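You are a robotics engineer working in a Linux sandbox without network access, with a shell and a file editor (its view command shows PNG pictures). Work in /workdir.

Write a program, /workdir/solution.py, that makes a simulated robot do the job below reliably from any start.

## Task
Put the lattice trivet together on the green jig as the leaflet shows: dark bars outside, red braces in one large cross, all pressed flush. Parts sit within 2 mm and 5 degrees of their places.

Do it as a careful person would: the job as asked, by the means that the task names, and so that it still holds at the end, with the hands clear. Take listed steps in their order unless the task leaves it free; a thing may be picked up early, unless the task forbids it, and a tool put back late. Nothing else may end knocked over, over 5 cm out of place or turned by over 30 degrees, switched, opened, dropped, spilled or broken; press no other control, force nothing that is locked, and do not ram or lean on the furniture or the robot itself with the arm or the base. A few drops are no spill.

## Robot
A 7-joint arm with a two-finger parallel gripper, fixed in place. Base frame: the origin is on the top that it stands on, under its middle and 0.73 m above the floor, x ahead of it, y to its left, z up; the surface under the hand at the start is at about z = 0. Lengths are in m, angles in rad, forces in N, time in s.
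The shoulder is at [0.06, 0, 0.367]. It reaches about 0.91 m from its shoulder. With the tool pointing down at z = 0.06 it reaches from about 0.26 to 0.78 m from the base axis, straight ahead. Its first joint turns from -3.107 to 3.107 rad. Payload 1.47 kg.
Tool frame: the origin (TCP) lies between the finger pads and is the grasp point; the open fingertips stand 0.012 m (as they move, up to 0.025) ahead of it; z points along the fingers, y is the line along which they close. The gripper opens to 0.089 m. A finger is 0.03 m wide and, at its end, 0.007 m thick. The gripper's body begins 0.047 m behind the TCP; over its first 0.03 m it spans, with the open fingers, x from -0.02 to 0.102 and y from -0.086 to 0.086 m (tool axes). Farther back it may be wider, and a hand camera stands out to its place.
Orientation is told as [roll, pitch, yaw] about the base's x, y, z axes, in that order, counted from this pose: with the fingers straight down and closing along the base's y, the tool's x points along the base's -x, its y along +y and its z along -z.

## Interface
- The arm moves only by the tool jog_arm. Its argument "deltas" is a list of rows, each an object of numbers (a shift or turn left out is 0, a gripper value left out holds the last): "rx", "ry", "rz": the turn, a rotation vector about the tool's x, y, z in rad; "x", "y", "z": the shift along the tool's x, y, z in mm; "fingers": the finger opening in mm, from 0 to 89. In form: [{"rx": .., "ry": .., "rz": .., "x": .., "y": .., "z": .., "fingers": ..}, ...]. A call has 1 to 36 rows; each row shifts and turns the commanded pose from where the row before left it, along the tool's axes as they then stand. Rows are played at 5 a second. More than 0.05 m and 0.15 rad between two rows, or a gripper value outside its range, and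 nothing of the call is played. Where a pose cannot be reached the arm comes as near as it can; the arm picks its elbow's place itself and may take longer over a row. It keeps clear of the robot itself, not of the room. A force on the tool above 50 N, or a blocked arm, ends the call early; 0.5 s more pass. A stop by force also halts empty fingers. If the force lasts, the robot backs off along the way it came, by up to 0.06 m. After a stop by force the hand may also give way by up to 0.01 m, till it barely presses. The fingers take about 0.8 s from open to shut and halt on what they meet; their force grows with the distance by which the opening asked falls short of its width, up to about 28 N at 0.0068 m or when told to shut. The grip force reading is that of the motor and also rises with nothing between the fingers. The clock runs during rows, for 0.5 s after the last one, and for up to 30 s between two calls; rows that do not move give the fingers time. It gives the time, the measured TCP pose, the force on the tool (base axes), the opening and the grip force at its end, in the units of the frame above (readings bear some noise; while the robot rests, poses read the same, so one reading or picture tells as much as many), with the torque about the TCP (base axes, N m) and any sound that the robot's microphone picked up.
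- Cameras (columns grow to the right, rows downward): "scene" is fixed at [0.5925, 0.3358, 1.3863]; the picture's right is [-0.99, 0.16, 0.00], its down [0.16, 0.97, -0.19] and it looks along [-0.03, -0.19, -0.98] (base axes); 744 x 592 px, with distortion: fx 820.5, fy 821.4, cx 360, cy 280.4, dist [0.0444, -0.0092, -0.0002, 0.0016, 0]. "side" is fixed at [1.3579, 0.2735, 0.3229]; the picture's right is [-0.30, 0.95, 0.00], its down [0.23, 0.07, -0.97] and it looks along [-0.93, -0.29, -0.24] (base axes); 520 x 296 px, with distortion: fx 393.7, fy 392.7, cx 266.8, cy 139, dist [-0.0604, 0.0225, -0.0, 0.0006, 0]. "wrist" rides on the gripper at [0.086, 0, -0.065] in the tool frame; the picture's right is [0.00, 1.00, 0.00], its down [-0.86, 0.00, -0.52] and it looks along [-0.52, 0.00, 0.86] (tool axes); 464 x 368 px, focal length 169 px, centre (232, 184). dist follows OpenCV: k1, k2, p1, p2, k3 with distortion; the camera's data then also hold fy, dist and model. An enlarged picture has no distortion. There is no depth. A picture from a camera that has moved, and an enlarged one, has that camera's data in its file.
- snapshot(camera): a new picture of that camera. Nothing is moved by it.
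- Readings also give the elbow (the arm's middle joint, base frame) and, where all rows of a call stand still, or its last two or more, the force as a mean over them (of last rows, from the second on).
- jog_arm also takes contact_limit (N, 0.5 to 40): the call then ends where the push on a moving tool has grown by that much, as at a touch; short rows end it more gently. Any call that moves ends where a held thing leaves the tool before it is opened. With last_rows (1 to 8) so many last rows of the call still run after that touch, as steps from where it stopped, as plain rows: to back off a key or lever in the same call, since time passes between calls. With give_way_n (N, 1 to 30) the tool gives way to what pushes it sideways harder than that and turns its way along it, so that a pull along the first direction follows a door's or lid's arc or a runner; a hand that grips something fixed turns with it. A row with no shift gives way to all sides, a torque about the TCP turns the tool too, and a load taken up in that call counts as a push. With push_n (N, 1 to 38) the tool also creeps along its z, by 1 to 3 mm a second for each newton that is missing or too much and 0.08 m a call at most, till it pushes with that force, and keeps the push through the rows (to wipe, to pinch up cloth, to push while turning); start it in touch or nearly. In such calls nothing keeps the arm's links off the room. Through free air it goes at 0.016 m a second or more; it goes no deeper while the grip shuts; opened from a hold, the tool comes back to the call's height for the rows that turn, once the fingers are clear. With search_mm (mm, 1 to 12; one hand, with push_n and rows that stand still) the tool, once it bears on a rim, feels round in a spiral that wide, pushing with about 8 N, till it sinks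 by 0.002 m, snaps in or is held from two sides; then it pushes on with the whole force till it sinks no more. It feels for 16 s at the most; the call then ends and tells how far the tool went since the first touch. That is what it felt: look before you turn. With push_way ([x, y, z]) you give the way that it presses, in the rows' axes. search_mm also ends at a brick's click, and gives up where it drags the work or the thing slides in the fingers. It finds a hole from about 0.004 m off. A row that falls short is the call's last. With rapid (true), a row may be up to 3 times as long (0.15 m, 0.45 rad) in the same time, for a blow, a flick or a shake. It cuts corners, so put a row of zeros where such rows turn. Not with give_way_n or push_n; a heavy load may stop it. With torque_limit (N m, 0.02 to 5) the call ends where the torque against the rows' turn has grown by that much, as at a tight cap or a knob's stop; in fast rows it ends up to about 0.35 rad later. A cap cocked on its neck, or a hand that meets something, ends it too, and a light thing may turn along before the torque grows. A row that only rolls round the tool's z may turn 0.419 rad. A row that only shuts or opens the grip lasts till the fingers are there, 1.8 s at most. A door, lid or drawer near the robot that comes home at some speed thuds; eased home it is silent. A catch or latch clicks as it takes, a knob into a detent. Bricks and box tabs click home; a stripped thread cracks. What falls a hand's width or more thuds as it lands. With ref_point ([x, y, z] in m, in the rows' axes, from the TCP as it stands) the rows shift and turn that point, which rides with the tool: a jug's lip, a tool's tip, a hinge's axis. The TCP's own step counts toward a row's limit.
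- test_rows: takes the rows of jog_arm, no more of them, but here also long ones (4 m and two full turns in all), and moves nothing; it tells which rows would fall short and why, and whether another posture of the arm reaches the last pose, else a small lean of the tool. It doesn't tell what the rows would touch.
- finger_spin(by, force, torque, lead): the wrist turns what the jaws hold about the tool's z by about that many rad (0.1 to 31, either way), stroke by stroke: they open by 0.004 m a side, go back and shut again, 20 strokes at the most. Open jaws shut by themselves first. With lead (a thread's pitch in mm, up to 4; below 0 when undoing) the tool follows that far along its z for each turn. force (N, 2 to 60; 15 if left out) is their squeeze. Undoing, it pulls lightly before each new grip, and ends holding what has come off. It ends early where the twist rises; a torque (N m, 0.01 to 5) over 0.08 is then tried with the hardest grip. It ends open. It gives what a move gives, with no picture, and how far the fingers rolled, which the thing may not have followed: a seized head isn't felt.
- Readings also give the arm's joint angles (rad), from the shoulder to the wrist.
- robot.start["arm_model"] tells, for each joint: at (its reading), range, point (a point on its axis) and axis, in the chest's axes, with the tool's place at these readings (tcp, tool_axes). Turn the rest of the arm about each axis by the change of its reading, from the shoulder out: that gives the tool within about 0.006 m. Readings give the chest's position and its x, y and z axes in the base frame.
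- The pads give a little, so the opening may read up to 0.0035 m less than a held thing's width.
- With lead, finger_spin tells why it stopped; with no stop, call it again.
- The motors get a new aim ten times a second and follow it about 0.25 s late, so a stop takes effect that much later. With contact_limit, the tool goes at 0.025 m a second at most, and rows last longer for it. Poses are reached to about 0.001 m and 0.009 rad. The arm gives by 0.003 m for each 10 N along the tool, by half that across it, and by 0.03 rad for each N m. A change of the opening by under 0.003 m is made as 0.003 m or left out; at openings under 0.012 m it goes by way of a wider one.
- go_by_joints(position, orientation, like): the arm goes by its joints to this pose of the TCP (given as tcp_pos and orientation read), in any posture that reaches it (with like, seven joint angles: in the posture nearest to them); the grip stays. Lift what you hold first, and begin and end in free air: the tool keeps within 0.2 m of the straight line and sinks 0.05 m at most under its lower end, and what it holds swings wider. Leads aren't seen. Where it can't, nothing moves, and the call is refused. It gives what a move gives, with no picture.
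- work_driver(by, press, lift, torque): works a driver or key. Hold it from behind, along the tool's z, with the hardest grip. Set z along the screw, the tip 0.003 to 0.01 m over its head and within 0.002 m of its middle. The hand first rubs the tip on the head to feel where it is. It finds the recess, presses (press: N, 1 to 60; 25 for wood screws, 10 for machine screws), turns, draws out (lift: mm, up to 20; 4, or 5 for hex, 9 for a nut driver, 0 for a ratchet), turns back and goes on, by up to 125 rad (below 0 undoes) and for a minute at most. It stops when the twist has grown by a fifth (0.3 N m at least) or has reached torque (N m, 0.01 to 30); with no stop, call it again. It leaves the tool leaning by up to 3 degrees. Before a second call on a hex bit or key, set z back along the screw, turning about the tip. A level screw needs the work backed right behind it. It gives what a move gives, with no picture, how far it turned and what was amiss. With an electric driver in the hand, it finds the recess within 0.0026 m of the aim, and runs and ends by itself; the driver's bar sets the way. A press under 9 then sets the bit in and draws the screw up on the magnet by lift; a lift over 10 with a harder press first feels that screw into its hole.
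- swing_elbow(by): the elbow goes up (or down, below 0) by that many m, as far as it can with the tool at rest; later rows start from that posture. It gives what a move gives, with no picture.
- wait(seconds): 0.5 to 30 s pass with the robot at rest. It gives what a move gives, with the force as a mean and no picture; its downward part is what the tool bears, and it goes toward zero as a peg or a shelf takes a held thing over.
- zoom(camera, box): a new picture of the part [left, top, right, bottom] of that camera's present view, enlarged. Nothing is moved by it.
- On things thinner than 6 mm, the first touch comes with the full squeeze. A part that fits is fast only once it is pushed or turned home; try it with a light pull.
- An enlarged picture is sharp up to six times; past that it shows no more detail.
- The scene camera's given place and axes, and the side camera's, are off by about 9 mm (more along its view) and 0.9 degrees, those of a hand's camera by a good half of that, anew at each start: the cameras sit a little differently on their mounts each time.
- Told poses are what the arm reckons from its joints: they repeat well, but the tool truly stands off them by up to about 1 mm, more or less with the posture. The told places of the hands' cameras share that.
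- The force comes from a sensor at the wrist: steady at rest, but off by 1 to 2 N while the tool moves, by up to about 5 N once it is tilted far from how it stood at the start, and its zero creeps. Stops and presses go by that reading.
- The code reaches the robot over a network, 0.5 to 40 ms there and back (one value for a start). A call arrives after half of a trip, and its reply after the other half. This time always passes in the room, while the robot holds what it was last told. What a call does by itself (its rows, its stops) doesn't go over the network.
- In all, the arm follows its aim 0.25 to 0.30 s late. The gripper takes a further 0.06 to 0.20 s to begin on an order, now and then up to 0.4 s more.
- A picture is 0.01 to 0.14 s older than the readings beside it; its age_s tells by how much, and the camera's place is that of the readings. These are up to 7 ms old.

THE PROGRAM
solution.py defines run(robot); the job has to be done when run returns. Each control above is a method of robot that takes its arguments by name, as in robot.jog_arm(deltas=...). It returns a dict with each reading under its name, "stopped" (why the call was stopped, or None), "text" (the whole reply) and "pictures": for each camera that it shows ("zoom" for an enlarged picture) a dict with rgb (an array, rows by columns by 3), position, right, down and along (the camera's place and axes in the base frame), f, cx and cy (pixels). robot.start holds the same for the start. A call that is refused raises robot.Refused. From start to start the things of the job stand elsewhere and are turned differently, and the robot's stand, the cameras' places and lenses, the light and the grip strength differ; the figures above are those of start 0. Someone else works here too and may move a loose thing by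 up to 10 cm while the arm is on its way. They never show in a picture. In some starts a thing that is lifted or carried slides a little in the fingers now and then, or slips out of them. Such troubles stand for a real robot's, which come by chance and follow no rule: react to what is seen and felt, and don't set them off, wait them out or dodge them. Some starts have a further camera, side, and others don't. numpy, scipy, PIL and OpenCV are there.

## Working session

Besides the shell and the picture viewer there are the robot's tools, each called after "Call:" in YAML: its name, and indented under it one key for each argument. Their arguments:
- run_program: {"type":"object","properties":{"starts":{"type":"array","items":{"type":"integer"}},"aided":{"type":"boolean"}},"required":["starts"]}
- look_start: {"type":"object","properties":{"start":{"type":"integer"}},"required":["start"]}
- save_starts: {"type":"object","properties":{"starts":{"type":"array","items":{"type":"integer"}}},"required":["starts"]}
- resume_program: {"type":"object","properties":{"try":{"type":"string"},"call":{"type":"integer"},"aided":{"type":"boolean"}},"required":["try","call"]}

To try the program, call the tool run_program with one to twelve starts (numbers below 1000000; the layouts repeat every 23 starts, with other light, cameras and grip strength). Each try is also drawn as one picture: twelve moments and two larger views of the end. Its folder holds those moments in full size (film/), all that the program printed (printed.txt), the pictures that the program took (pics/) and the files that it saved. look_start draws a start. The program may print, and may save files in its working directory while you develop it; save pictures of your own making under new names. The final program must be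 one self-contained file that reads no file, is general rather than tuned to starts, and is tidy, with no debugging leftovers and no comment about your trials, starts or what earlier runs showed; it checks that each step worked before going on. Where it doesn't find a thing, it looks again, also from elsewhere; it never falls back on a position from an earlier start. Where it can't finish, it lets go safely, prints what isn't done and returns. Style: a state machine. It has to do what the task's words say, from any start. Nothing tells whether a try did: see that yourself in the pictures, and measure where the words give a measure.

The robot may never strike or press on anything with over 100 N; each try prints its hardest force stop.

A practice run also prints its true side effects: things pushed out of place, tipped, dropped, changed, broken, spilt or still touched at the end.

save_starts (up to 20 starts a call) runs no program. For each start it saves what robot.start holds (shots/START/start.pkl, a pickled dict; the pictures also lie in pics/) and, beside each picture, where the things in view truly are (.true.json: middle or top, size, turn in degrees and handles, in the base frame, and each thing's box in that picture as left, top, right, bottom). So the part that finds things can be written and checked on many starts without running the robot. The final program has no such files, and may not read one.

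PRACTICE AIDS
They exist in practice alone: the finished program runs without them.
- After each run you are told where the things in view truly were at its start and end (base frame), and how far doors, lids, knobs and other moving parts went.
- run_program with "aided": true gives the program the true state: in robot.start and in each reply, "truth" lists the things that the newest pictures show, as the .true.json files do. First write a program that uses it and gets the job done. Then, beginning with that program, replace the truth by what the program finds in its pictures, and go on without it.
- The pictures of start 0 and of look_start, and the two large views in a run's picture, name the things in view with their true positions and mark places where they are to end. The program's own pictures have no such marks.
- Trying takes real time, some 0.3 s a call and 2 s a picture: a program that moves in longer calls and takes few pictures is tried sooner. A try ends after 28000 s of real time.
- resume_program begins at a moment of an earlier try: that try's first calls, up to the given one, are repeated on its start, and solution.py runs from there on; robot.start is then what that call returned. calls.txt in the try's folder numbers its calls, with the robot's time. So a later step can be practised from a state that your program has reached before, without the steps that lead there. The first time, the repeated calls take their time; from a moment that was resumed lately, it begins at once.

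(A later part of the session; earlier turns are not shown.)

```bash
cd /workdir && cat src/5_hand.py src/6_fit.py
```

```text
# ---------------------------------------------------------------- taking and setting down

APPROACH = 34.0
HALF_TURN = level(0, 0, 0, np.pi)


@dataclass
class Grasp:
    pose: np.ndarray
    opening: float
    path: list


def breadth(part):
    """How wide a lying part is."""
    return np.ptp(apply(inverse(part.flat), part.corners)[:, 1])


def between_fingers(pose):
    """Where a part at this pose in the tool frame comes to be once the fingers have closed on it."""
    normal = pose[:3, np.abs(pose[1, :3]).argmax()]
    turn = np.cross(normal * np.sign(normal[1]), (0, 1, 0))
    squared = frame(turn=turn * np.arcsin(norm(turn)) / max(norm(turn), 1e-9)) @ pose
    squared[:3, 3] = pose[:3, 3] * (1, 0, 1)
    return squared


def grasp_poses(part, depth):
    """Poses and openings that would grip a part, the plainest first.

    A bar is taken a little off its middle, so that the hand camera sees its near end.
    """
    top, bottom = part.corners[:, 2].max(), part.corners[:, 2].min()
    shifts = (3, 52, -52, 26, -26, 70, -70, 86, -86) if part.shape is BAR else (0, 8, -8, 16, -16)
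    pitches, rolls = np.arange(-5, 6) * 0.13, np.arange(-4, 5) * 0.095
    options = [(0.2 * abs(shift - 1) + 80 * abs(pitch) + 150 * abs(roll) + 40 * bool(pitch or roll) - play,
                shift, pitch, roll, play)
               for shift, pitch, roll, play in product(shifts, pitches, rolls, (12, 8, 5))]
    width = round(breadth(part))
    for _, shift, pitch, roll, play in sorted(options):
        opening = width + play
        axes = frame((shift, 0, top - 5 - part.place[2]), (roll, 0, 0)) @ frame(turn=(0, pitch, 0))
        dip = 15 * abs(axes[2, 0]) + (opening / 2 + 7) * abs(axes[2, 1])
        sink = min(depth - 5 + dip, (top - 5 - dip - bottom - 1.5) / axes[2, 2])
        relative = axes @ DOWN @ frame((0, 0, sink - tip_length(opening)))
        poses = [part.flat @ flip @ relative for flip in (np.eye(4), HALF_TURN)]
        for pose in sorted(filter(in_reach, poses), key=lambda pose: abs(polar(pose)[3])):
            yield pose, opening


class Handler:
    """Takes parts off the bench, sets them down, and keeps track of the one in the fingers."""

    def __init__(self, arm, bench):
        self.arm, self.bench = arm, bench
        self.held = None

    @property
    def carried(self):
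        return self.held.at(self.arm.pose @ self.held.pose)

    def has_room(self, pose, opening, part):
        hand = hand_at(pose, opening)
        return clearance(hand, self.bench.solids(part), 2) > 1.2 and clearance(hand, self.bench.furniture, 5) > 4

    def plan_grasp(self, part, depth):
        refusals = 0
        for pose, opening in grasp_poses(part, depth):
            if self.has_room(pose, opening, part):
                path = self.bench.route(pose @ frame((0, 0, -APPROACH)), then=[pose])
                if path:
                    return Grasp(pose, opening, path)
                refusals += 1
                if refusals > 60:
                    break
        return None

    def take(self, part, grasp):
        """Go over a part, make sure that it still lies there, grip it and lift it."""
        arm, bench = self.arm, self.bench
        arm.travel(*grasp.path, step=45.0, opening=grasp.opening)
        relative, known, part.known = inverse(part.flat) @ grasp.pose, part.known, False
        print('    grasp', polar(grasp.pose), grasp.opening, relative[:3, 3])  # DEV
        if not bench.refit(bench.close_ups(part), part, 5):
            raise Setback('the part is not where it was')
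        arm.settle(part.flat @ relative @ frame((0, 0, -16)))
        if not arm.move(arm.aim @ frame((0, 0, 16)), step=2.0, contact_limit=6):
            self.let_go(grasp.opening)
            raise Setback('the fingers met something on their way down')
        arm.move(opening=0.0, rest=1)
        if abs(arm.width - breadth(part)) > 4.5:
            self.let_go(grasp.opening)
            raise Setback('the fingers did not close on the part')
        bench.loose.remove(part)
        self.held = Body(part.shape, between_fingers(inverse(arm.pose) @ part.pose), part.colour, known)
        arm.travel(shifted(arm.aim, (0, 0, 6)), shifted(arm.aim, (0, 0, 36)), step=6.0)
        self.measure_held(bench.close_ups(self.carried))

    def let_go(self, opening, retreat=APPROACH):
        self.arm.set_fingers(opening)
        self.held = None
        self.arm.travel(self.arm.aim @ frame((0, 0, -retreat)), step=10.0)

    def measure_held(self, views):
        """Find how the part sits in the fingers. Its depth and tilt are only changed when it has clearly slid."""
        others, axes = self.bench.solids(), np.abs(self.held.pose[:3, :3].T)
        free, steady = self.carried, self.carried
        support = fit(views, [free], others, np.r_[axes @ (3, 0.5, 3), axes @ (0.002, 0.05, 0.004)], (4, 2, 1.2, 0.8))
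        wrong = mismatch(views, free, others)
        slid = np.abs((free.corners - steady.corners) @ self.arm.pose[:3, 2]).mean()
        d = inverse(self.arm.pose) @ free.pose  # DEV
        print('    held free', round(support, 2), round(wrong, 3), round(slid, 2), d[:3, 3], 'd', (d - self.held.pose)[:3, 3], 1000 * turn_of(d @ inverse(self.held.pose)))  # DEV
        if slid < 2.2:
            support = fit(views, [steady], others, np.r_[axes @ (2, 0.5, 0.05), axes @ (0.001, 0.0005, 0.004)], (3, 1.5, 1, 0.8))
        new = inverse(self.arm.pose) @ (steady if slid < 2.2 else free).pose
        print('    held', round(support, 2), new[:3, 3], 'd', (new - self.held.pose)[:3, 3], 1000 * turn_of(new @ inverse(self.held.pose)))  # DEV
        self.held.pose = new

    def resting_places(self):
        """Poses on bare table, with room all round, where the held part could lie; the nearest first."""
        bench, part = self.bench, self.carried
        up = np.abs(self.held.pose[2, :3]).argmax() if abs(self.held.pose[2, 0]) < 0.7 else 2
        quarters = round(np.arctan2(part.pose[2, 1], part.pose[2, 2]) / (np.pi / 2))
        rest = frame(turn=(quarters * np.pi / 2, 0, 0))
        z = bench.ground + part.shape.size[2 - quarters % 2] / 2
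        middle = polar(bench.over_jig(0))[1]
        half = part.shape.size[0] / 2 + 15
        footprint = np.array(list(product(np.linspace(-half, half, 15), (-25, -12, 0, 12, 25), [-z])))
        options = []
        for radius, swing, eighths in product(range(330, 640, 40), np.arange(-1.5, 1.51, 0.1), range(8)):
            pose = from_polar(radius, middle + swing, z, eighths * np.pi / 4) @ DOWN @ rest
            tool = pose @ inverse(self.held.pose)
            turn = abs(polar(tool)[3] - polar(self.arm.aim)[3]) + abs(polar(tool)[3])
            if in_reach(tool):
                options.append((norm(pose[:3, 3] - part.place) + norm(pose[:3, 3] - bench.jig.place) + 60 * turn, pose))
        for _, pose in sorted(options, key=lambda option: option[0]):
            lying = part.at(pose)
            if (clearance([lying], bench.solids(), 30) > 28 and clearance([lying], bench.furniture, 100) > 90
                    and share(bench.scene_views, apply(lying.flat, footprint), ['table'], bench.furniture[:2]) > 0.95):
                yield pose

    def set_down(self):
        """Lay the held part on a free place from which it can be taken plainly."""
        arm, bench = self.arm, self.bench
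        for pose in islice(self.resting_places(), 25):
            tool = pose @ inverse(self.held.pose)
            path = bench.route(shifted(tool, (0, 0, 24)), self.held, then=[tool])
            if path:
                break
        else:
            raise Setback('there is no free place on the bench')
        arm.travel(*path, step=45.0)
        self.measure_held(bench.close_ups(self.carried))
        tool = pose @ inverse(self.held.pose)
        arm.travel(shifted(tool, (0, 0, 24)), rest=0)
        arm.move(shifted(tool, (0, 0, -4)), step=2.0, contact_limit=4)
        print('    down', arm.pose[2, 3] - tool[2, 3])  # DEV
        if arm.pose[2, 3] - tool[2, 3] > 5:
            arm.travel(shifted(arm.aim, (0, 0, 25)))
            raise Setback('the place on the bench is not free')
        part = self.held.at(pose)
        self.let_go(round(breadth(part)) + 8)
        bench.loose.append(part)


# ---------------------------------------------------------------- fitting a part

@dataclass
class Step:
    name: str
    part: Body
    entry: float
    depth: float


def leaflet_steps():
    """The parts in the leaflet's order: each in the jig's frame, with the height at which it
    enters its place and how far the fingers may reach down its sides."""
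    steps = []
    for layer, heading, side_up, entry, depth in (('lower', 0, np.eye(4), 6, 10), ('upper', np.pi / 2, DOWN, HEIGHT, 7.5)):
        for colour, line in zip(('dark', 'dark', 'light', 'light'), LINES[[0, 3, 1, 2]]):
            pose = level(0, 0, HEIGHT / 2, heading) @ frame((0, line, 0)) @ side_up
            steps.append(Step(f'{layer} {colour} bar', Body(BAR, pose, colour), entry, depth))
    for name, heading, side_up in (('lower', np.pi / 4, np.eye(4)), ('upper', -np.pi / 4, DOWN)):
        pose = level(0, 0, HEIGHT / 2, heading) @ side_up
        steps.append(Step(f'{name} middle brace', Body(NOTCHED_BRACE, pose, 'red'), HEIGHT, 6.0))
    for x, y in product((-PITCH, PITCH), repeat=2):
        pose = level(x, y, HEIGHT / 2, np.arctan2(y, x))
        steps.append(Step('corner brace', Body(PLAIN_BRACE, pose, 'red'), HEIGHT, 6.0))
    return steps


def is_kind(part, wanted):
    upright = part.pose[2, 2] * wanted.pose[2, 2]
    return (part.known and part.colour == wanted.colour and part.shape is wanted.shape
            and (abs(upright) if part.shape is PLAIN_BRACE else upright) > 0.7)


class Fitter:
    """Sets the held part into its place on the jig and presses it home."""

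    def __init__(self, arm, bench, handler):
        self.arm, self.bench, self.handler = arm, bench, handler

    def release_height(self, seat):
        """How far above its seat the part is let go: the fingers cannot open inside a cell."""
        held, bench = self.handler.held, self.bench
        if held.shape is BAR:
            return 0.0
        fingers = Body(finger_shape(18), bench.jig.pose @ seat @ inverse(held.pose))
        return bench.jig.place[2] + HEIGHT + 1.0 - lowest([fingers])

    def seats(self, step):
        """The ways round in which the part can go to its place as it is held, in the jig's frame."""
        held, bench = self.handler.held, self.bench
        seat = step.part.pose @ (np.eye(4) if self.handler.carried.pose[2, 2] * step.part.pose[2, 2] > 0 else DOWN)
        found = []
        for seat in (seat, seat @ HALF_TURN):
            height = self.release_height(seat)
            tool = shifted(bench.jig.pose @ seat @ inverse(held.pose), (0, 0, height))
            room = clearance([Body(finger_shape(20), tool)], [bench.jig] + bench.placed, 2)
            if height < 10.5 and room > 0.5 and -tool[2, 2] > np.cos(0.15) and in_reach(tool):
                found.append((abs(polar(tool)[3]), seat))
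        return [seat for _, seat in sorted(found, key=lambda entry: entry[0])]

    def carry_over(self, step):
        """Bring the part over its place. Gives its seat, or None if it is not held well for that."""
        held, bench = self.handler.held, self.bench
        for seat in self.seats(step):
            tool = bench.jig.pose @ seat @ inverse(held.pose)
            path = bench.route(shifted(tool, (0, 0, step.entry + 6)), held, then=[tool])
            if path:
                self.arm.travel(*path, step=45.0)
                return seat
        return None

    def sight(self, seat):
        """Measure the held part and the lattice in the same pictures; gives the tool's pose with the part seated."""
        arm, bench, handler = self.arm, self.bench, self.handler
        part = handler.carried
        views = bench.close_ups(part) + [arm.look('wrist', square(part.place, 70, bench.jig.place[2]))]
        handler.measure_held(views)
        lattice = [body.at(body.pose) for body in [bench.jig] + bench.placed]
        support = fit(views, lattice, [handler.carried] + bench.loose, (1, 1, 0.3, 0.001, 0.001, 0.003), (2, 1.2, 0.8, 0.8))
        d = inverse(bench.jig.pose) @ lattice[0].pose  # DEV
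        print('    lattice', round(support, 2), d[:3, 3], 1000 * turn_of(d))  # DEV
        return lattice[0].pose @ seat @ inverse(handler.held.pose)

    def insert(self, step, seat):
        """Lower the part into its place and let it go."""
        arm = self.arm
        tool = self.sight(seat)
        release = self.release_height(seat)
        arm.settle(shifted(tool, (0, 0, step.entry + 3)))
        e = inverse(tool) @ arm.pose  # DEV
        print('    err', e[:3, 3], 1000 * turn_of(e), 'release', release)  # DEV
        if not self.feel_in(tool[2, 3] + release, 0.0 if release else 2.5):
            arm.travel(shifted(tool, (0, 0, step.entry + 6)), step=4.0)
            raise Setback('the part did not go in')
        self.handler.let_go(round(arm.width) + 8, 16 - release)

    def feel_in(self, goal, overshoot):
        """Lower the tool to a height. Where the part bears on a rim, go the way that the rim pushes it,
        or else try beside that place."""
        arm = self.arm
        first, zero, m0 = arm.aim, arm.force, arm.moment
        beside = [(0.8, 0), (-0.8, 0), (0, 0.7), (0, -0.7), (1.6, 0), (-1.6, 0)]
        for _ in range(10):
            arm.move(shifted(arm.aim, (0, 0, goal - overshoot - arm.aim[2, 3])), step=1.0, contact_limit=4)
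            touch = arm.pose[2, 3]
            print('    above', touch - goal, (inverse(first) @ arm.pose)[:2, 3], (inverse(first) @ arm.aim)[:2, 3])  # DEV
            if touch - goal < 1.3:
                return True
            arm.move(shifted(arm.aim, (0, 0, -2)), step=1.0, rest=3)
            push = (arm.force - zero) * (1, 1, 0)
            print('      push', arm.pose[2, 3] - goal, (inverse(first) @ arm.pose)[:2, 3], (arm.force - zero) @ first[:3, :3], (arm.moment - m0) @ first[:3, :3])  # DEV
            if norm(push) > 0.8:
                aside = shifted(arm.aim, push / norm(push) * min(0.9, 0.3 + 0.2 * norm(push)))
            elif arm.pose[2, 3] < touch - 1.4:
                continue
            elif beside:
                aside = first @ frame((*beside.pop(0), 0))
            else:
                break
            aside = shifted(aside, (0, 0, touch + 1.5 - aside[2, 3]))
            arm.move(shifted(arm.aim, (0, 0, 3)), aside, step=3.0, rest=0)
        return False

    def press(self, part, force):
        """Press on a part's middle with the shut fingertips; gives how far it stands above the flush height."""
        arm = self.arm
        flush = level(*part.place[:2], self.bench.jig.place[2] + HEIGHT + tip_length(0), heading_of(part.pose))
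        tool = min((flush @ flip @ DOWN for flip in (np.eye(4), HALF_TURN)), key=arm.gap)
        arm.travel(shifted(tool, (0, 0, 13)), opening=0.0, rest=5)
        arm.move(shifted(tool, (0, 0, -3 - force / 3)), step=1.5, contact_limit=force)
        proud = arm.pose[2, 3] - tool[2, 3]
        print('    proud', force, proud)  # DEV
        arm.travel(shifted(tool, (0, 0, 30)), step=10.0)
        return proud
```

```bash
cd /workdir && cat src/7_job.py; cat build.py dev_common.py; cat sm.py lg.sh lib.py show.py
```

```text
# ---------------------------------------------------------------- the job

class Job:
    """A state machine: each state is a method that gives the next one."""

    def __init__(self, robot):
        self.arm = Arm(robot)
        self.bench = Bench(self.arm)
        self.handler = Handler(self.arm, self.bench)
        self.fitter = Fitter(self.arm, self.bench, self.handler)
        self.steps = leaflet_steps()
        self.part = None
        self.setbacks = 0

    @property
    def step(self):
        return self.steps[len(self.bench.placed)]

    def work(self, state):
        while state:
            print('STATE', state.__name__, len(self.bench.placed))  # DEV
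            try:
                state = state()
            except Setback as setback:
                print(f'Setback: {setback}.')
                self.setbacks += 1
                state = self.recover if self.setbacks < 7 else None

    def calibrate(self):
        self.bench.find_jig_from_afar()
        self.bench.measure_jig()
        self.bench.align_scene_camera()
        return self.survey

    def survey(self):
        self.bench.survey()
        return self.choose

    def choose(self):
        bench = self.bench
        checkpoint(self)  # DEV
        if len(bench.placed) == len(self.steps):
            return self.finish
        alike = [part for part in bench.loose if part.colour == self.step.part.colour]
        alike.sort(key=lambda part: norm(part.place - bench.jig.place))
        for state, parts in ((self.take, [part for part in alike if is_kind(part, self.step.part)]),
                             (self.inspect, [part for part in alike if not part.known])):
            if parts:
                self.part = parts[0]
                return state
        raise Setback(f'the {self.step.name} is not in sight')

    def inspect(self):
        self.bench.inspect(self.part)
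        return self.choose

    def take(self):
        grasp = self.handler.plan_grasp(self.part, self.step.depth)
        if grasp is None:
            print('NO GRASP', self.part.place, heading_of(self.part.pose))
            return None
        self.handler.take(self.part, grasp)
        return self.insert

    def insert(self):
        seat = self.fitter.carry_over(self.step)
        if seat is None:
            return self.set_down
        self.fitter.insert(self.step, seat)
        return self.press

    def set_down(self):
        self.handler.set_down()
        return self.choose

    def press(self):
        part = self.step.part.at(self.bench.jig.pose @ self.step.part.pose)
        if abs(self.fitter.press(part, 12)) > 1.0 and abs(self.fitter.press(part, 28)) > 1.0:
            self.arm.set_fingers(24); self.bench.close_ups(part); self.arm.look('wrist')
            print('NOT FLUSH')
            return None
        self.bench.placed.append(part)
        return self.choose

    def recover(self):
        if self.handler.held and self.arm.width > 5:
            return self.insert
        if self.handler.held:
            print('DROPPED'); self.arm.set_fingers(24); self.arm.look('wrist')
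        self.handler.held = None
        return self.survey

    def finish(self):
        self.bench.go(self.bench.over_jig(130, back=30))
        self.arm.set_fingers(60); self.arm.look('wrist')
        return None


def run(robot):
    job = Job(robot)
    job.work(job.calibrate)
import glob,sys,pickle,zlib,base64
# build.py [dev] [tail.py] [RUN:CALL]
s=''.join(open(f).read() for f in sorted(glob.glob('/workdir/src/[1-8]_*.py')))
if len(sys.argv)>1:
    s+=open('/workdir/dev_common.py').read()
    for a in sys.argv[1:]:
        if a.endswith('.py'): s+=open(a).read()
        elif ':' in a:
            run,n=a.split(':'); c=pickle.load(open(glob.glob(f'/workdir/runs/{run}*')[0]+'/check.pkl','rb'))[int(n)]
            s+='\nRESUME=%r\n'%base64.b64encode(zlib.compress(pickle.dumps((int(n),c)))).decode()
else: s=''.join(l for l in s.splitlines(True) if '# DEV' not in l)
open('/workdir/solution.py','w').write(s.rstrip()+'\n'); compile(s,'s','exec'); print(len(s.split('\n')),'lines')


# ======== DEV
import pickle, time, io, base64, zlib, traceback
np.set_printoptions(precision=3, suppress=True, linewidth=200)
SHAPES = dict(BAR=BAR, PLAIN_BRACE=PLAIN_BRACE, NOTCHED_BRACE=NOTCHED_BRACE, JIG=JIG, LEAFLET=LEAFLET, STAND=STAND, BEHIND_LEAFLET=BEHIND_LEAFLET)
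import builtins
_out = open('log.txt', 'w')
def print(*a, **k): builtins.print(*a, file=_out, flush=True)
def say(*a): print(*a); builtins.print(*a)
def freeze(o):
    if isinstance(o, Shape): return ('@shape', next((k for k, v in SHAPES.items() if v is o), 'BAR'))
    if isinstance(o, Body): return ('@body', freeze(o.shape), o.pose, o.colour, o.known)
    if isinstance(o, list): return [freeze(x) for x in o if not isinstance(x, View)]
    if isinstance(o, dict): return {k: freeze(x) for k, x in o.items()}
    return o if isinstance(o, (np.ndarray, int, float, str, type(None), np.floating, np.integer)) else '@skip'
def thaw(o):
    if isinstance(o, tuple): return SHAPES[o[1]] if o[0] == '@shape' else Body(thaw(o[1]), *o[2:])
    if isinstance(o, list): return [thaw(x) for x in o]
    if isinstance(o, dict): return {k: thaw(x) for k, x in o.items() if not (isinstance(x, str) and x == '@skip')}
    return o
CHECK = {}
def checkpoint(job):
    n = job.arm.robot.n
    CHECK[n] = {k: freeze({a: b for a, b in vars(o).items() if a != 'first_pictures'}) for k, o in (('arm', job.arm), ('bench', job.bench))}
    CHECK[n]['first'] = {k: dict({a: b for a, b in p.items() if a != 'rgb'}, shape=p['rgb'].shape) for k, p in job.arm.first_pictures.items()}
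    print('CHECKPOINT', n)
class Spy:
    def __init__(s, robot, verbose=True):
        s.r = robot; s.start = robot.start; s.Refused = robot.Refused; s.n = 0; s.verbose = verbose; s.pics = 0; s.t = 0
    def __getattr__(s, name):
        def call(**kw):
            s.n += 1
            r = getattr(s.r, name)(**kw)
            if name == 'zoom': s.pics += 1
            if 'tcp_pos' in r: s.t = r['time_s']; s.last = r
            if s.verbose and name == 'test_rows' and 'fall short' in r['text']: print('   #%d test' % s.n, r['text'][:200].replace('\n', ' | '))
            if s.verbose and 'tcp_pos' in r:
                extra = {k: v for k, v in kw.items() if k not in ('deltas', 'like', 'position', 'orientation')}
                snd = {k: v for k, v in r.items() if k not in ('stopped', 'text', 'time_s', 'tcp_pos', 'orientation', 'wrist_force', 'moment', 'width', 'grasp_force', 'joint angles', 'elbow', 'chest position', 'chest axes', 'pictures') and 'joints allow' not in k and 'stopped in' not in k}
                print('   #%d %s n%d' % (s.n, name[:3], len(kw.get('deltas', []))), extra or '', (1000 * np.array(r['tcp_pos'])).round(1), 'F', r['wrist_force'], 'w', round(1000 * r['width'], 1), 'M', r['moment'], 't', r['time_s'], (r['stopped'] or '').replace('the force on the tool changed by as much as was asked; the commanded pose now lies on the row\'s line, as far along as the tool got', 'touch'), snd or '')
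            return r
        return call
LOG = []
_look = Arm.look
def look(self, camera, *a, **k):
    v = _look(self, camera, *a, **k)
    LOG.append(dict(cam=camera, n=self.robot.n, jpg=cv2.imencode('.png', v.raw)[1], gains=v.gains, f=v.f, cx=v.centre[0] + .5, cy=v.centre[1] + .5, carrier=v.carrier.copy(), mount=v.mount.copy(), w=round(self.width)))
    return v
Arm.look = look
def save_log(): pickle.dump(LOG, open('log.pkl', 'wb')); pickle.dump(CHECK, open('check.pkl', 'wb'))

RESUME = None
def make_job(robot):
    robot = Spy(robot)
    if RESUME is None:
        job = Job(robot); return job, job.calibrate
    n, c = pickle.loads(zlib.decompress(base64.b64decode(RESUME))); robot.n = n
    start = dict(robot.wait(seconds=0.5)); start['pictures'] = {k: dict(p, rgb=np.full(p['shape'], (90, 110, 130), np.uint8)) for k, p in c['first'].items()}
    robot.start = start; job = Job(robot)
    vars(job.arm).update(thaw(c['arm'])); vars(job.bench).update(thaw(c['bench']))
    return job, job.survey
def run(robot):
    t0 = time.time(); job, state = make_job(robot); r = job.arm.robot
    try: main(job, state)
    except Exception: say(traceback.format_exc()[-700:])
    save_log()
    say('placed', len(job.bench.placed), 'real %d cpu %d calls %d pics %d t %d' % (time.time() - t0, time.process_time(), r.n, r.pics, r.t))
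def main(job, state): job.work(state)
import sys,glob,re
for d in sorted(glob.glob('/workdir/runs/'+sys.argv[1]+'*')):
    out=[]; n=0
    for l in open(d+'/log.txt'):
        w=l.split()
        if not w: continue
        if l.startswith('   #'):
            n=w[0]
            if 'stopped' in l and 'touch' not in l and ' test ' not in l: out.append('\n  %s <%s>'%(n,l[l.index('stopped'):].strip()[:110]))
            m=re.search(r"'(sound[^']*|heard[^']*)': (.*?)[,}]",l)
            if m: out.append('(%s)'%m.group(2))
        elif w[0]=='STATE':
            if w[1]=='take': out.append('T'+w[2])
            elif w[1] not in ('choose','insert','press','recover','inspect','calibrate'): out.append(w[1])
        elif w[0]=='push': out.append('push')
        elif w[0]=='proud' and abs(float(w[2]))>0.5: out.append('PROUD%.1f'%float(w[2]))
        elif w[0]=='held' and w[1]=='free' and (float(w[4])>2.2 or float(w[3])>0.15): out.append('SLID(%s %s %s %s)'%(n,w[2],w[3],w[4]))
        elif not l.startswith(' ') and w[0] not in ('CHECKPOINT',): out.append('\n  %s [%s]'%(n,l.strip()[:110]))
    print(d.split('/')[-1],' '.join(out))
#!/bin/bash
# lg.sh RUN [pattern] : the log without call lines
grep -vE "^   #|CHECKPOINT|STATE choose| refit| id " /workdir/runs/$1*/log.txt | cut -c1-170
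import glob,pickle,time,sys
exec(''.join(open(f).read() for f in sorted(glob.glob('/workdir/src/[1-8]_*.py'))))
from mont import mont
np.set_printoptions(precision=3,suppress=True,linewidth=170)
def draw(view,bodies,others=(),text=''):
    im=np.clip(view.rgb[:,:,::-1],0,255).astype(np.uint8).copy()
    for b in bodies:
        t=trace_edges(view,b,[o for o in list(bodies)+list(others) if o is not b],1.0,False)
        if t:
            for p in view.project(t[0]): cv2.circle(im,tuple(np.round(p*16).astype(int)),14,(0,255,255),-1,shift=4)
    cv2.putText(im,text,(3,14),0,0.5,(255,255,255),1); return im
def load(run):
    d=f'/workdir/runs/{run}'; d=d if glob.glob(d) else sorted(glob.glob(d+'*'))[0]; V=[]
    for p in pickle.load(open(d+'/log.pkl','rb')):
        p['rgb']=cv2.imdecode(p['jpg'],1); T=p['carrier']
        hand=[Body(finger_shape(p['w'],1.5),T),Body(palm_shape(p['w']),T)] if p['cam']=='wrist' else []
        v=View(p,p['gains'],T,p['mount'],hand); v.n=p['n']; v.cam=p['cam']; v.info=p; V.append(v)
    return V
def bgr(v,text=''):
    im=np.clip(v.rgb[:,:,::-1],0,255).astype(np.uint8).copy(); cv2.putText(im,text,(3,14),0,0.5,(0,255,255),1); return im
SH=globals()
def thaw(o):
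    if isinstance(o, tuple) and o and o[0] in ('@shape','@body'): return SH[o[1]] if o[0] == '@shape' else Body(thaw(o[1]), *o[2:])
    if isinstance(o, list): return [thaw(x) for x in o]
    if isinstance(o, dict): return {k: thaw(x) for k, x in o.items()}
    return o
def rundir(run): return sorted(glob.glob(f'/workdir/runs/{run}*'))[0]
def checks(run): return {n:thaw(c) for n,c in pickle.load(open(rundir(run)+'/check.pkl','rb')).items()}
exec(open('/workdir/lib.py').read())
V=load(sys.argv[1]); idx=eval(sys.argv[4])
mont([bgr(V[i],f'{i} #{V[i].n}') for i in idx],'/workdir/pics/a.png',int(sys.argv[2]),float(sys.argv[3]))
```

View /workdir/start0/pics/000_scene.png

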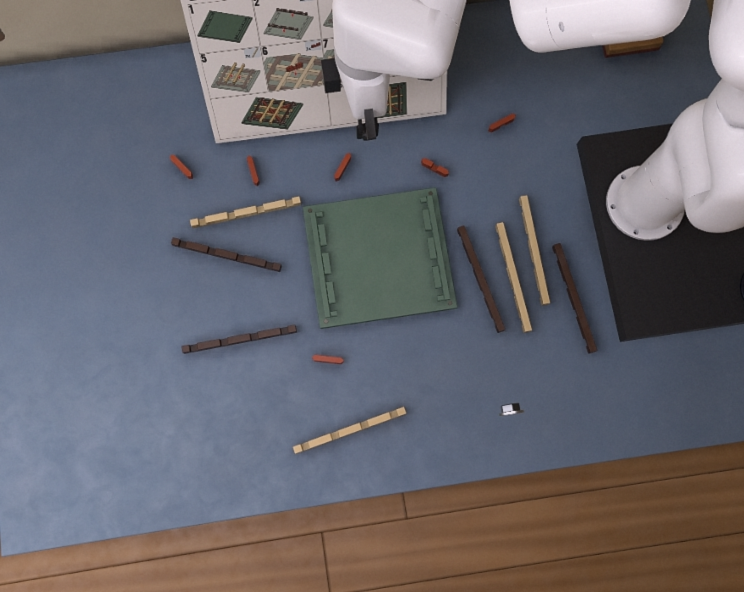

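```bash
cd /workdir && python3 sm.py 016; python3 sm.py 015; ls runs | tail -20; ls; nproc
```

```text
016_start24 survey T0 push T1 push push T2 push T3 T4 T5 PROUD-0.6 T6 T7 
  #239 [Setback: the part is not where it was.] survey T7 T8 SLID(#292 0.87 0.193 2.0) PROUD-0.7 T9 SLID(#324 0.92 0.333 0.35) T10 
  #343 <stopped in row 6: the held thing left the tool; the commanded pose is now the measured one> 
  #343 [Setback: the arm did not arrive (stopped in row 6: the held thing left the tool; the commanded pose is now the] 
  #343 [DROPPED] survey T10 PROUD-0.6 T11 SLID(#377 1.0 0.189 0.3) PROUD-0.7 T12 
  #408 [Setback: the corner brace is not in sight.] survey T13 SLID(#428 0.95 0.271 0.14) PROUD-0.7 finish 
  #440 [placed 14 real 791 cpu 37 calls 441 pics 158 t 626]
016_start25 survey T0 SLID(#51 0.85 0.19 0.35) SLID(#55 0.85 0.154 0.27) T1 push T2 T3 T4 T5 
  #211 [NO GRASP [ 789.149 -401.522    7.942] 1.1495405562152088] 
  #211 [placed 5 real 346 cpu 27 calls 211 pics 94 t 273]
016_start26 survey T0 T1 push T2 T3 set_down T3 T4 T5 set_down T5 T6 T7 T8 T9 set_down T9 T10 
  #686 [NO GRASP [683.78   75.167   7.153] 0.4332971825409214] 
  #686 [placed 10 real 739 cpu 35 calls 686 pics 133 t 510]
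016_start27 survey T0 T1 PROUD3.3 PROUD3.1 
  #103 [NOT FLUSH] 
  #103 [placed 1 real 153 cpu 10 calls 106 pics 50 t 138]
016_start28 survey T0 
  #45 [Setback: the part is not where it was.] survey T0 SLID(#70 0.82 0.19 0.15) T1 SLID(#93 0.85 0.157 0.25) SLID(#97 0.81 0.152 0.32) T2 T3 T4 T5 set_down T5 T6 push push T7 T8 push T9 set_down T9 SLID(#344 0.98 0.349 0.02) SLID(#347 0.9 0.274 1.53) T10 SLID(#366 0.91 0.265 0.16) T11 SLID(#390 0.72 0.199 0.35) push T12 SLID(#412 0.96 0.248 0.56) SLID(#415 0.96 0.289 0.6) T13 SLID(#438 0.95 0.291 0.99) finish 
  #450 [placed 14 real 788 cpu 40 calls 451 pics 155 t 663]
016_start29 survey T0 SLID(#55 0.83 0.168 0.14) T1 T2 
  #111 [Setback: the part is not where it was.] survey T2 T3 T4 set_down T4 T5 
  #802 [NO GRASP [ 647.719 -449.372    7.789] 0.4445249823904091] 
  #802 [placed 5 real 643 cpu 30 calls 802 pics 94 t 297]
016_start31 survey T0 push T1 push push T2 PROUD-0.5 T3 T4 PROUD-0.6 T5 
  #196 <stopped in row 9: the arm was blocked (arm near the robot's body); the commanded pose is now the measured one > 
  #196 [Setback: the arm did not arrive (stopped in row 9: the arm was blocked (arm near the robot's body); the comman] survey T5 set_down SLID(#214 1.0 0.011 6.72) T5 push T6 push push push push push push push push push push 
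  #292 [Setback: the part did not go in.] push T7 
  #309 [Setback: the part is not where it was.] survey T7 push T8 T9 T10 T11 T12 T13 SLID(#478 1.0 0.248 0.33) set_down SLID(#481 1.0 0.252 1.35) T13 push PROUD-0.5 finish 
  #511 [placed 14 real 917 cpu 44 calls 512 pics 166 t 735]
016_start34 survey T0 T1 T2 push T3 T4 push T5 set_down T5 T6 
  #240 <stopped in row 9: the held thing left the tool; the commanded pose is now the measured one> 
  #240 [Setback: the arm did not arrive (stopped in row 9: the held thing left the tool; the commanded pose is now the] 
  #240 [DROPPED] survey T6 push PROUD-0.9 
  #275 [Setback: the upper light bar is not in sight.] survey 
  #280 [Setback: the upper light bar is not in sight.] survey 
  #286 [Setback: the upper light bar is not in sight.] survey 
  #292 [Setback: the upper light bar is not in sight.] survey 
  #298 [Setback: the upper light bar is not in sight.] survey 
  #304 [Setback: the upper light bar is not in sight.] 
  #304 [placed 7 real 502 cpu 28 calls 308 pics 131 t 387]
016_start46 survey T0 T1 T2 push T3 
  #135 <stopped in row 9: the held thing left the tool; the commanded pose is now the measured one {'mean force': [0.0> 
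  #135 [Setback: the arm did not arrive (stopped in row 9: the held thing left the tool; the commanded pose is now the] 
  #135 [DROPPED] survey T3 SLID(#170 0.81 0.015 2.81) push push push push push push push push push push 
  #205 [Setback: the part did not go in.] push push push push push push push push push push 
  #242 [Setback: the part did not go in.] push push push push push push push push push push 
  #279 [Setback: the part did not go in.] push push push push push push push push push push 
  #316 [Setback: the part did not go in.] push push push push push push push push push push 
  #353 [Setback: the part did not go in.] push push push push push push push push push push 
  #390 [Setback: the part did not go in.] 
  #390 [placed 3 real 679 cpu 22 calls 390 pics 94 t 498]
015_start10 survey T0 T1 T2 push push T3 T4 T5 T6 T7 T8 T9 SLID(#296 0.96 0.205 0.15) T10 T11 T12 push T13 
  #374 [NO GRASP [ 803.142 -367.811    7.646] 1.1002356969377578] 
  #374 [placed 13 real 615 cpu 33 calls 376 pics 132 t 532]
015_start7 survey T0 T1 T2 push T3 T4 T5 push T6 T7 T8 T9 SLID(#311 0.96 0.157 0.17) T10 T11 push T12 push T13 SLID(#399 1.0 0.258 0.7) set_down SLID(#402 1.0 0.273 0.69) T13 SLID(#417 0.95 0.29 0.19) finish 
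  #429 [placed 14 real 702 cpu 44 calls 430 pics 149 t 621]
015_start9 survey T0 T1 T2 T3 T4 T5 T6 push T7 set_down T7 T8 T9 T10 T11 T12 set_down T12 T13 set_down SLID(#415 0.97 0.263 0.38) T13 SLID(#427 0.98 0.152 0.15) finish 
  #442 [placed 14 real 756 cpu 39 calls 443 pics 149 t 647]
011_start7
011_start8
011_start9
012_start7
013_start10
013_start7
013_start9
014_start7
015_start10
015_start7
015_start9
016_start24
016_start25
016_start26
016_start27
016_start28
016_start29
016_start31
016_start34
016_start46
C0.pkl
base.py
build.py
cal.pkl
cal0.py
cal1.py
cal2.py
colours.pkl
dev_a.py
dev_b.py
dev_c.py
dev_common.py
dev_d.py
geo.py
lg.sh
lib.py
mont.py
pics
runs
shots
show.py
sm.py
solution.py
src
start0
t.py
t10.py
t11.py
t2.py
t3.py
t4.py
t5.py
t6.py
t7.py
t8.py
t9.py
2
```

```bash
cd /workdir && cat t11.py; awk '/#24[0-9] /,/#300 /' runs/016_start31/log.txt | grep -vE "^   #" | cut -c1-170 | head -60
```

```text
import glob,re,sys,numpy as np
np.set_printoptions(precision=2,suppress=True,linewidth=170)
R=[]
for d in sorted(sum((glob.glob('/workdir/runs/'+a+'*') for a in sys.argv[1:]),[])):
    cnt=0
    for l in open(d+'/log.txt'):
        w=l.split()
        if l.startswith('   #'): n=w[0]
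        if l.startswith('STATE'): st,k=w[1],int(w[2]); cnt=0 if st=='take' else cnt
        if 'held free' in l:
            cnt+=1; a=[np.array(x.split(),float) for x in re.findall(r'\[(.*?)\]',l)]
            if cnt<=2:
                R.append(np.r_[k>=8,k>=4,a[1][[0,2]],a[2][1]])
                if abs(a[1][0])>1.2 or abs(a[1][2])>1.6 or abs(a[2][1])>(25 if k<8 else 50) or float(w[2])<0.65: print(d[14:],n,st,k,w[2:5],a[0],a[1],a[2])
R=np.array(R)
for m in (R[:,1]==0,(R[:,1]==1)&(R[:,0]==0),R[:,0]==1): print(m.sum(),np.median(R[m,2:],0),np.percentile(np.abs(R[m,2:]),90,0))
    above -0.18814365215163775 [ 0.296 -0.283] [ 0.21  -0.585]
STATE press 5
    proud 12 -0.301920097734822
STATE choose 6
CHECKPOINT 245
STATE take 6
    grasp [238.709  -0.148  34.24   -1.338   0.      0.   ] 24 [-3.     0.    25.445]
    refit light 1.0 0.002 [-0.034  0.403  0.281]
    held free 1.0 0.055 1.09 [-3.273  0.193 24.828] d [-0.675  0.193 -1.09 ] [ 0.024  6.079 -9.297]
    held 0.96 [-3.036  0.176 25.91 ] d [-0.438  0.176 -0.009] [ 0.01   0.013 -9.374]
STATE insert 6
    held free 0.99 0.006 1.51 [-3.068  0.421 27.416] d [-0.032  0.245  1.506] [0.127 8.74  0.051]
    held 0.95 [-3.209  0.445 25.913] d [-0.173  0.269  0.003] [ 0.007  0.028 -0.163]
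    lattice 0.81 [-0.262 -0.907  0.213] [ 0.115  0.087 -0.005]
    err [ -0.426  -0.16  -18.848] [ 5.022  5.141 -5.023] release 0.0
    above 1.8478738391466933 [-0.253  0.326] [-0.029 -0.014]
      push 1.8478738391466933 [-0.154  0.426] [ 0.036 -2.466 -5.462] [-0.05  0.02  0.15]
    above 1.9478738391466948 [-0.151 -0.374] [-0.02  -0.808]
      push 1.9478738391466948 [-0.052 -0.173] [-1.619 -0.97  -5.104] [-0.06  0.01  0.08]
    above 2.1478738391466976 [-0.651 -0.275] [-0.603 -1.157]
      push 2.047873839146689 [-0.452  0.026] [-0.347  1.322 -3.99 ] [-0.079 -0.25   0.09 ]
    above 1.8478738391466933 [-0.953  0.024] [-0.752 -0.603]
      push 1.8478738391466933 [-0.953  0.024] [ 0.539 -0.255 -4.679] [-0.06  0.06  0.18]
    above 1.8478738391466933 [-0.052 -0.073] [ 0.771 -0.014]
      push 1.6478738391466976 [-0.053 -0.074] [-2.93  -0.915 -4.496] [-0.039 -0.26   0.1  ]
    above 1.6478738391466976 [0.147 0.127] [-0.088 -0.282]
      push 1.6478738391466976 [0.146 0.327] [-0.234 -2.376 -5.382] [-0.04 -0.08  0.07]
    above 1.6478738391466976 [-0.252 -0.174] [-0.168 -1.057]
      push 1.547873839146689 [-0.253 -0.174] [ 0.084  1.043 -3.929] [-0.1   0.15  0.03]
    above 1.547873839146689 [-0.153 -0.074] [-0.13 -0.55]
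      push 1.4478738391466948 [-0.253 -0.074] [ 0.429 -0.185 -4.699] [-0.041  0.32   0.01 ]
    above 1.6478738391466976 [-0.253  0.026] [-0.829 -0.014]
      push 1.6478738391466976 [-0.353  0.226] [-0.356 -1.937 -5.292] [-0.031  0.06   0.21 ]
    above 1.547873839146689 [-0.753 -0.076] [-0.958 -0.697]
      push 1.4478738391466948 [-0.753  0.024] [ 0.868  0.236 -4.808] [-0.09  0.11  0.01]
Setback: the part did not go in.
STATE recover 6
STATE insert 6
    held free 1.0 0.009 0.73 [-3.16   0.423 26.64 ] d [ 0.048 -0.022  0.727] [0.067 4.798 0.485]
    held 0.96 [-3.217  0.442 25.914] d [-0.008 -0.003  0.002] [-0.001  0.008  0.494]
    lattice 0.79 [-0.12  -0.611  0.111] [-0.054  0.049 -0.587]
    err [  0.156   0.474 -18.347] [-2.031  1.992 -0.097] release 0.0
    above 1.6465896597067982 [0.033 0.125] [-0.018 -0.036]
```

```bash
cd /workdir && grep -h "push " runs/01[56]*/log.txt | grep -v "^   #" | head -70 | cut -c1-150; cat mont.py; ls runs/016_start34 runs/016_start34/film | head -30
```

```text
      push 1.4494184217729185 [ 0.915 -0.615] [-0.216 -1.198 -0.834] [ 0.02 -0.01 -0.02]
      push 1.4494184217729185 [ 0.815 -0.615] [ 0.03 -0.22 -0.05] [-0.01  0.02 -0.01]
      push 1.3402098136237868 [-0.989 -0.959] [-0.886 -0.388 -0.4  ] [ 0.028 -0.028  0.004]
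      push 1.9467624641087653 [ 1.258 -0.803] [ 0.345 -1.076 -0.679] [-0.    0.05 -0.01]
      push 12.117323792268458 [-0.943 -0.13 ] [-0.14 -0.16 -0.02] [-0.02  0.05 -0.01]
      push 6.4427272260680155 [ 0.831 -0.111] [ 0.05   0.049 -0.06 ] [-0.014  0.     0.01 ]
      push -1.1823301790702772 [-0.018 -0.253] [ 0.08  -0.148 -0.259] [ 0.014 -0.042  0.   ]
      push 5.122682730361845 [0.275 0.537] [-0.257 -1.218 -3.055] [-0.021 -0.007 -0.   ]
      push 1.3280700026631322 [ 0.377 -0.135] [-0.111  0.07  -0.089] [-0.01  0.   -0.01]
      push 3.557337755321768 [ 0.873 -0.4  ] [ 2.743 -1.163 -3.26 ] [ 0.002 -0.29   0.091]
      push 3.057337755321768 [ 1.476 -0.796] [ 2.268 -0.125 -3.451] [ 0.041 -0.26   0.04 ]
      push 1.1709824453690416 [-0.315 -0.405] [-0.149 -0.47  -0.3  ] [-0.02  0.01  0.01]
      push 2.731997321505368 [ 0.468 -0.196] [-2.655  0.555 -3.189] [-0.021  0.219  0.039]
      push 3.549880583334179 [2.074 0.177] [ 2.205  0.05  -2.766] [-0.011 -0.19  -0.01 ]
      push 5.867713982182551 [ 0.189 -0.482] [-0.19   0.041  0.   ] [0.01 0.03 0.  ]
      push 7.067713982182546 [ 0.188 -0.081] [-1.406 -1.552 -4.898] [ 0.02 -0.02  0.01]
      push 6.614239008521189 [0.449 0.187] [-2.405 -0.612 -4.089] [-0.014  0.014 -0.01 ]
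      push -0.8266726644402951 [ 0.434 -0.806] [-0.027 -0.17  -0.05 ] [ 0.    -0.014  0.   ]
      push 2.4487121324170786 [-0.022  0.937] [-2.37   0.333 -3.583] [-0.02  0.24  0.02]
      push 1.1427785898576843 [-0.516  0.58 ] [-3.865 -0.455 -2.506] [ 0.03  0.24 -0.1 ]
      push 0.5427785898576829 [-0.517  0.681] [-2.293 -0.116 -3.704] [ 0.08  0.2  -0.04]
      push 7.311856347848362 [0.189 0.553] [ 0.422 -1.022 -3.405] [-0.049 -0.301  0.079]
      push 1.8478738391466933 [-0.154  0.426] [ 0.036 -2.466 -5.462] [-0.05  0.02  0.15]
      push 1.9478738391466948 [-0.052 -0.173] [-1.619 -0.97  -5.104] [-0.06  0.01  0.08]
      push 2.047873839146689 [-0.452  0.026] [-0.347  1.322 -3.99 ] [-0.079 -0.25   0.09 ]
      push 1.8478738391466933 [-0.953  0.024] [ 0.539 -0.255 -4.679] [-0.06  0.06  0.18]
      push 1.6478738391466976 [-0.053 -0.074] [-2.93  -0.915 -4.496] [-0.039 -0.26   0.1  ]
      push 1.6478738391466976 [0.146 0.327] [-0.234 -2.376 -5.382] [-0.04 -0.08  0.07]
      push 1.547873839146689 [-0.253 -0.174] [ 0.084  1.043 -3.929] [-0.1   0.15  0.03]
      push 1.4478738391466948 [-0.253 -0.074] [ 0.429 -0.185 -4.699] [-0.041  0.32   0.01 ]
      push 1.6478738391466976 [-0.353  0.226] [-0.356 -1.937 -5.292] [-0.031  0.06   0.21 ]
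      push 1.4478738391466948 [-0.753  0.024] [ 0.868  0.236 -4.808] [-0.09  0.11  0.01]
      push 1.6465896597067982 [0.035 0.325] [-0.047 -1.818 -5.354] [ 0.08 -0.03 -0.07]
      push 7.157189389016338 [-0.495 -0.219] [ 0.295 -2.004 -4.84 ] [ 0.03 -0.05  0.05]
      push 7.167108330073383 [ 0.519 -0.405] [-1.023 -1.635 -5.05 ] [ 0.028  0.014 -0.03 ]
      push 2.490489858345285 [-0.425 -0.514] [-1.413 -1.013 -2.277] [-0.06  0.12  0.05]
      push 4.334676195221277 [-0.31   0.068] [ 0.008 -0.039 -0.29 ] [ 0.   -0.02  0.01]
      push 7.169363411759036 [0.381 0.193] [-1.267 -2.013 -5.123] [0.04 0.01 0.06]
      push 0.7429330960383211 [1.104 0.24 ] [ 0.17  -1.234 -2.407] [0.019 0.2   0.03 ]
      push 2.9542907086541916 [ 0.722 -0.792] [-2.147  0.075 -5.385] [0.04 0.15 0.06]
      push 3.4542907086541916 [ 0.023 -1.091] [-1.167  0.084 -5.393] [ 0.   -0.04 -0.04]
      push 3.254290708654196 [-0.178 -1.091] [ 1.919  0.43  -3.675] [ 0.06 -0.09 -0.01]
      push 3.1542907086541945 [ 0.022 -0.891] [-0.31  -0.967 -4.661] [ 0.02 -0.23 -0.02]
      push 3.254290708654196 [-0.078 -1.291] [ 0.044  1.902 -4.939] [-0.01 -0.05 -0.02]
      push 3.1542907086541945 [ 0.222 -0.791] [-1.317  0.124 -5.353] [ 0.02  0.1  -0.01]
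      push 3.35429070865419 [-0.277 -0.891] [ 2.048 -0.151 -3.505] [ 0.03 -0.1   0.01]
      push 3.4542907086541916 [-0.077 -0.591] [-0.159 -0.708 -4.711] [ 0.09 -0.03  0.06]
      push 3.1542907086541945 [ 0.422 -1.192] [-2.377  0.345 -5.376] [ 0.03 -0.03  0.01]
      push 3.254290708654196 [ 0.123 -0.591] [-1.988 -0.035 -5.095] [-0.01 -0.06 -0.  ]
      push 3.2488968561969074 [ 0.322 -1.287] [-1.729 -0.079 -5.29 ] [ 0.   -0.01 -0.01]
      push 3.148896856196913 [-0.278 -1.187] [-1.859  0.071 -5.6  ] [ 0.01 -0.03 -0.  ]
      push 3.148896856196913 [-0.178 -1.587] [ 2.09  -0.058 -3.24 ] [ 0.01 -0.09 -0.01]
      push 3.2488968561969074 [-0.278 -1.187] [-0.029 -0.968 -4.82 ] [ 0.02 -0.12  0.01]
      push 3.148896856196913 [-0.078 -1.487] [-1.849  0.091 -5.41 ] [-0.01 -0.03 -0.01]
      push 3.148896856196913 [-0.378 -1.487] [ 2.19   0.222 -3.19 ] [ 0.   -0.11 -0.  ]
      push 3.2488968561969074 [-0.078 -1.387] [-1.849 -0.019 -5.17 ] [-0.01 -0.06 -0.01]
      push 3.0488968561969116 [-0.378 -1.487] [ 2.02   0.002 -2.84 ] [-0.03 -0.04 -0.02]
      push 3.2488968561969074 [-0.178 -1.487] [-1.979 -0.009 -5.29 ] [ 0.01 -0.04 -0.  ]
      push 2.94889685619691 [-0.078 -1.687] [ 1.97   0.112 -3.02 ] [ 0.01 -0.06 -0.  ]
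      push 3.2732977565655546 [ 0.093 -0.765] [-0.377  1.359 -5.023] [-0.06 -0.09 -0.03]
      push 3.1732977565655602 [ 0.092 -0.465] [-0.277  0.849 -4.762] [-0.02  0.15  0.01]
      push 3.1732977565655602 [ 0.192 -0.265] [ 0.706 -1.48  -4.866] [ 0.05 -0.07  0.02]
      push 3.1732977565655602 [ 0.392 -0.764] [-1.395  0.057 -5.511] [ 0.   -0.11  0.05]
      push 3.373297756565556 [ 0.292 -0.465] [ 2.224 -0.306 -3.997] [-0.04 -0.13  0.02]
      push 3.1732977565655602 [ 0.392 -0.564] [-1.375  0.027 -5.451] [ 0.   -0.05  0.  ]
      push 3.1732977565655602 [-0.008 -0.565] [ 2.123  0.184 -3.878] [-0.02 -0.12 -0.04]
      push 3.073297756565559 [ 0.393 -0.864] [-1.435  0.057 -5.351] [-0.01 -0.11  0.  ]
      push 3.2732977565655546 [ 0.092 -0.365] [ 0.413  1.13  -5.032] [-0.02 -0.09 -0.03]
      push 3.2732977565655546 [ 0.392 -0.365] [-1.055  0.117 -5.391] [-0.01 -0.18 -0.03]
      push 3.1041122392294085 [0.793 0.355] [-1.254 -0.262 -5.359] [-0.   -0.01 -0.03]
import sys,cv2,numpy as np
def mont(files,out,cols=2,scale=1.0):
    ims=[cv2.imread(f) if isinstance(f,str) else f for f in files]
    ims=[cv2.resize(i,None,fx=scale,fy=scale,interpolation=cv2.INTER_CUBIC if scale>1 else cv2.INTER_AREA) for i in ims]
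    h=max(i.shape[0] for i in ims); w=max(i.shape[1] for i in ims)
    rows=(len(ims)+cols-1)//cols
    M=np.zeros((rows*h,cols*w,3),np.uint8)
    for k,i in enumerate(ims):
        M[(k//cols)*h:(k//cols)*h+i.shape[0],(k%cols)*w:(k%cols)*w+i.shape[1]]=i
    cv2.imwrite(out,M)
if __name__=='__main__':
    mont(sys.argv[4:],sys.argv[1],int(sys.argv[2]),float(sys.argv[3]))
runs/016_start34:
calls.txt
check.pkl
film
film.png
log.pkl
log.txt
pics
printed.txt
solution.py

runs/016_start34/film:
00_0s.png
01_24s.png
02_43s.png
03_68s.png
04_90s.png
05_117s.png
06_140s.png
07_176s.png
08_219s.png
09_273s.png
10_329s.png
11_387s.png
```

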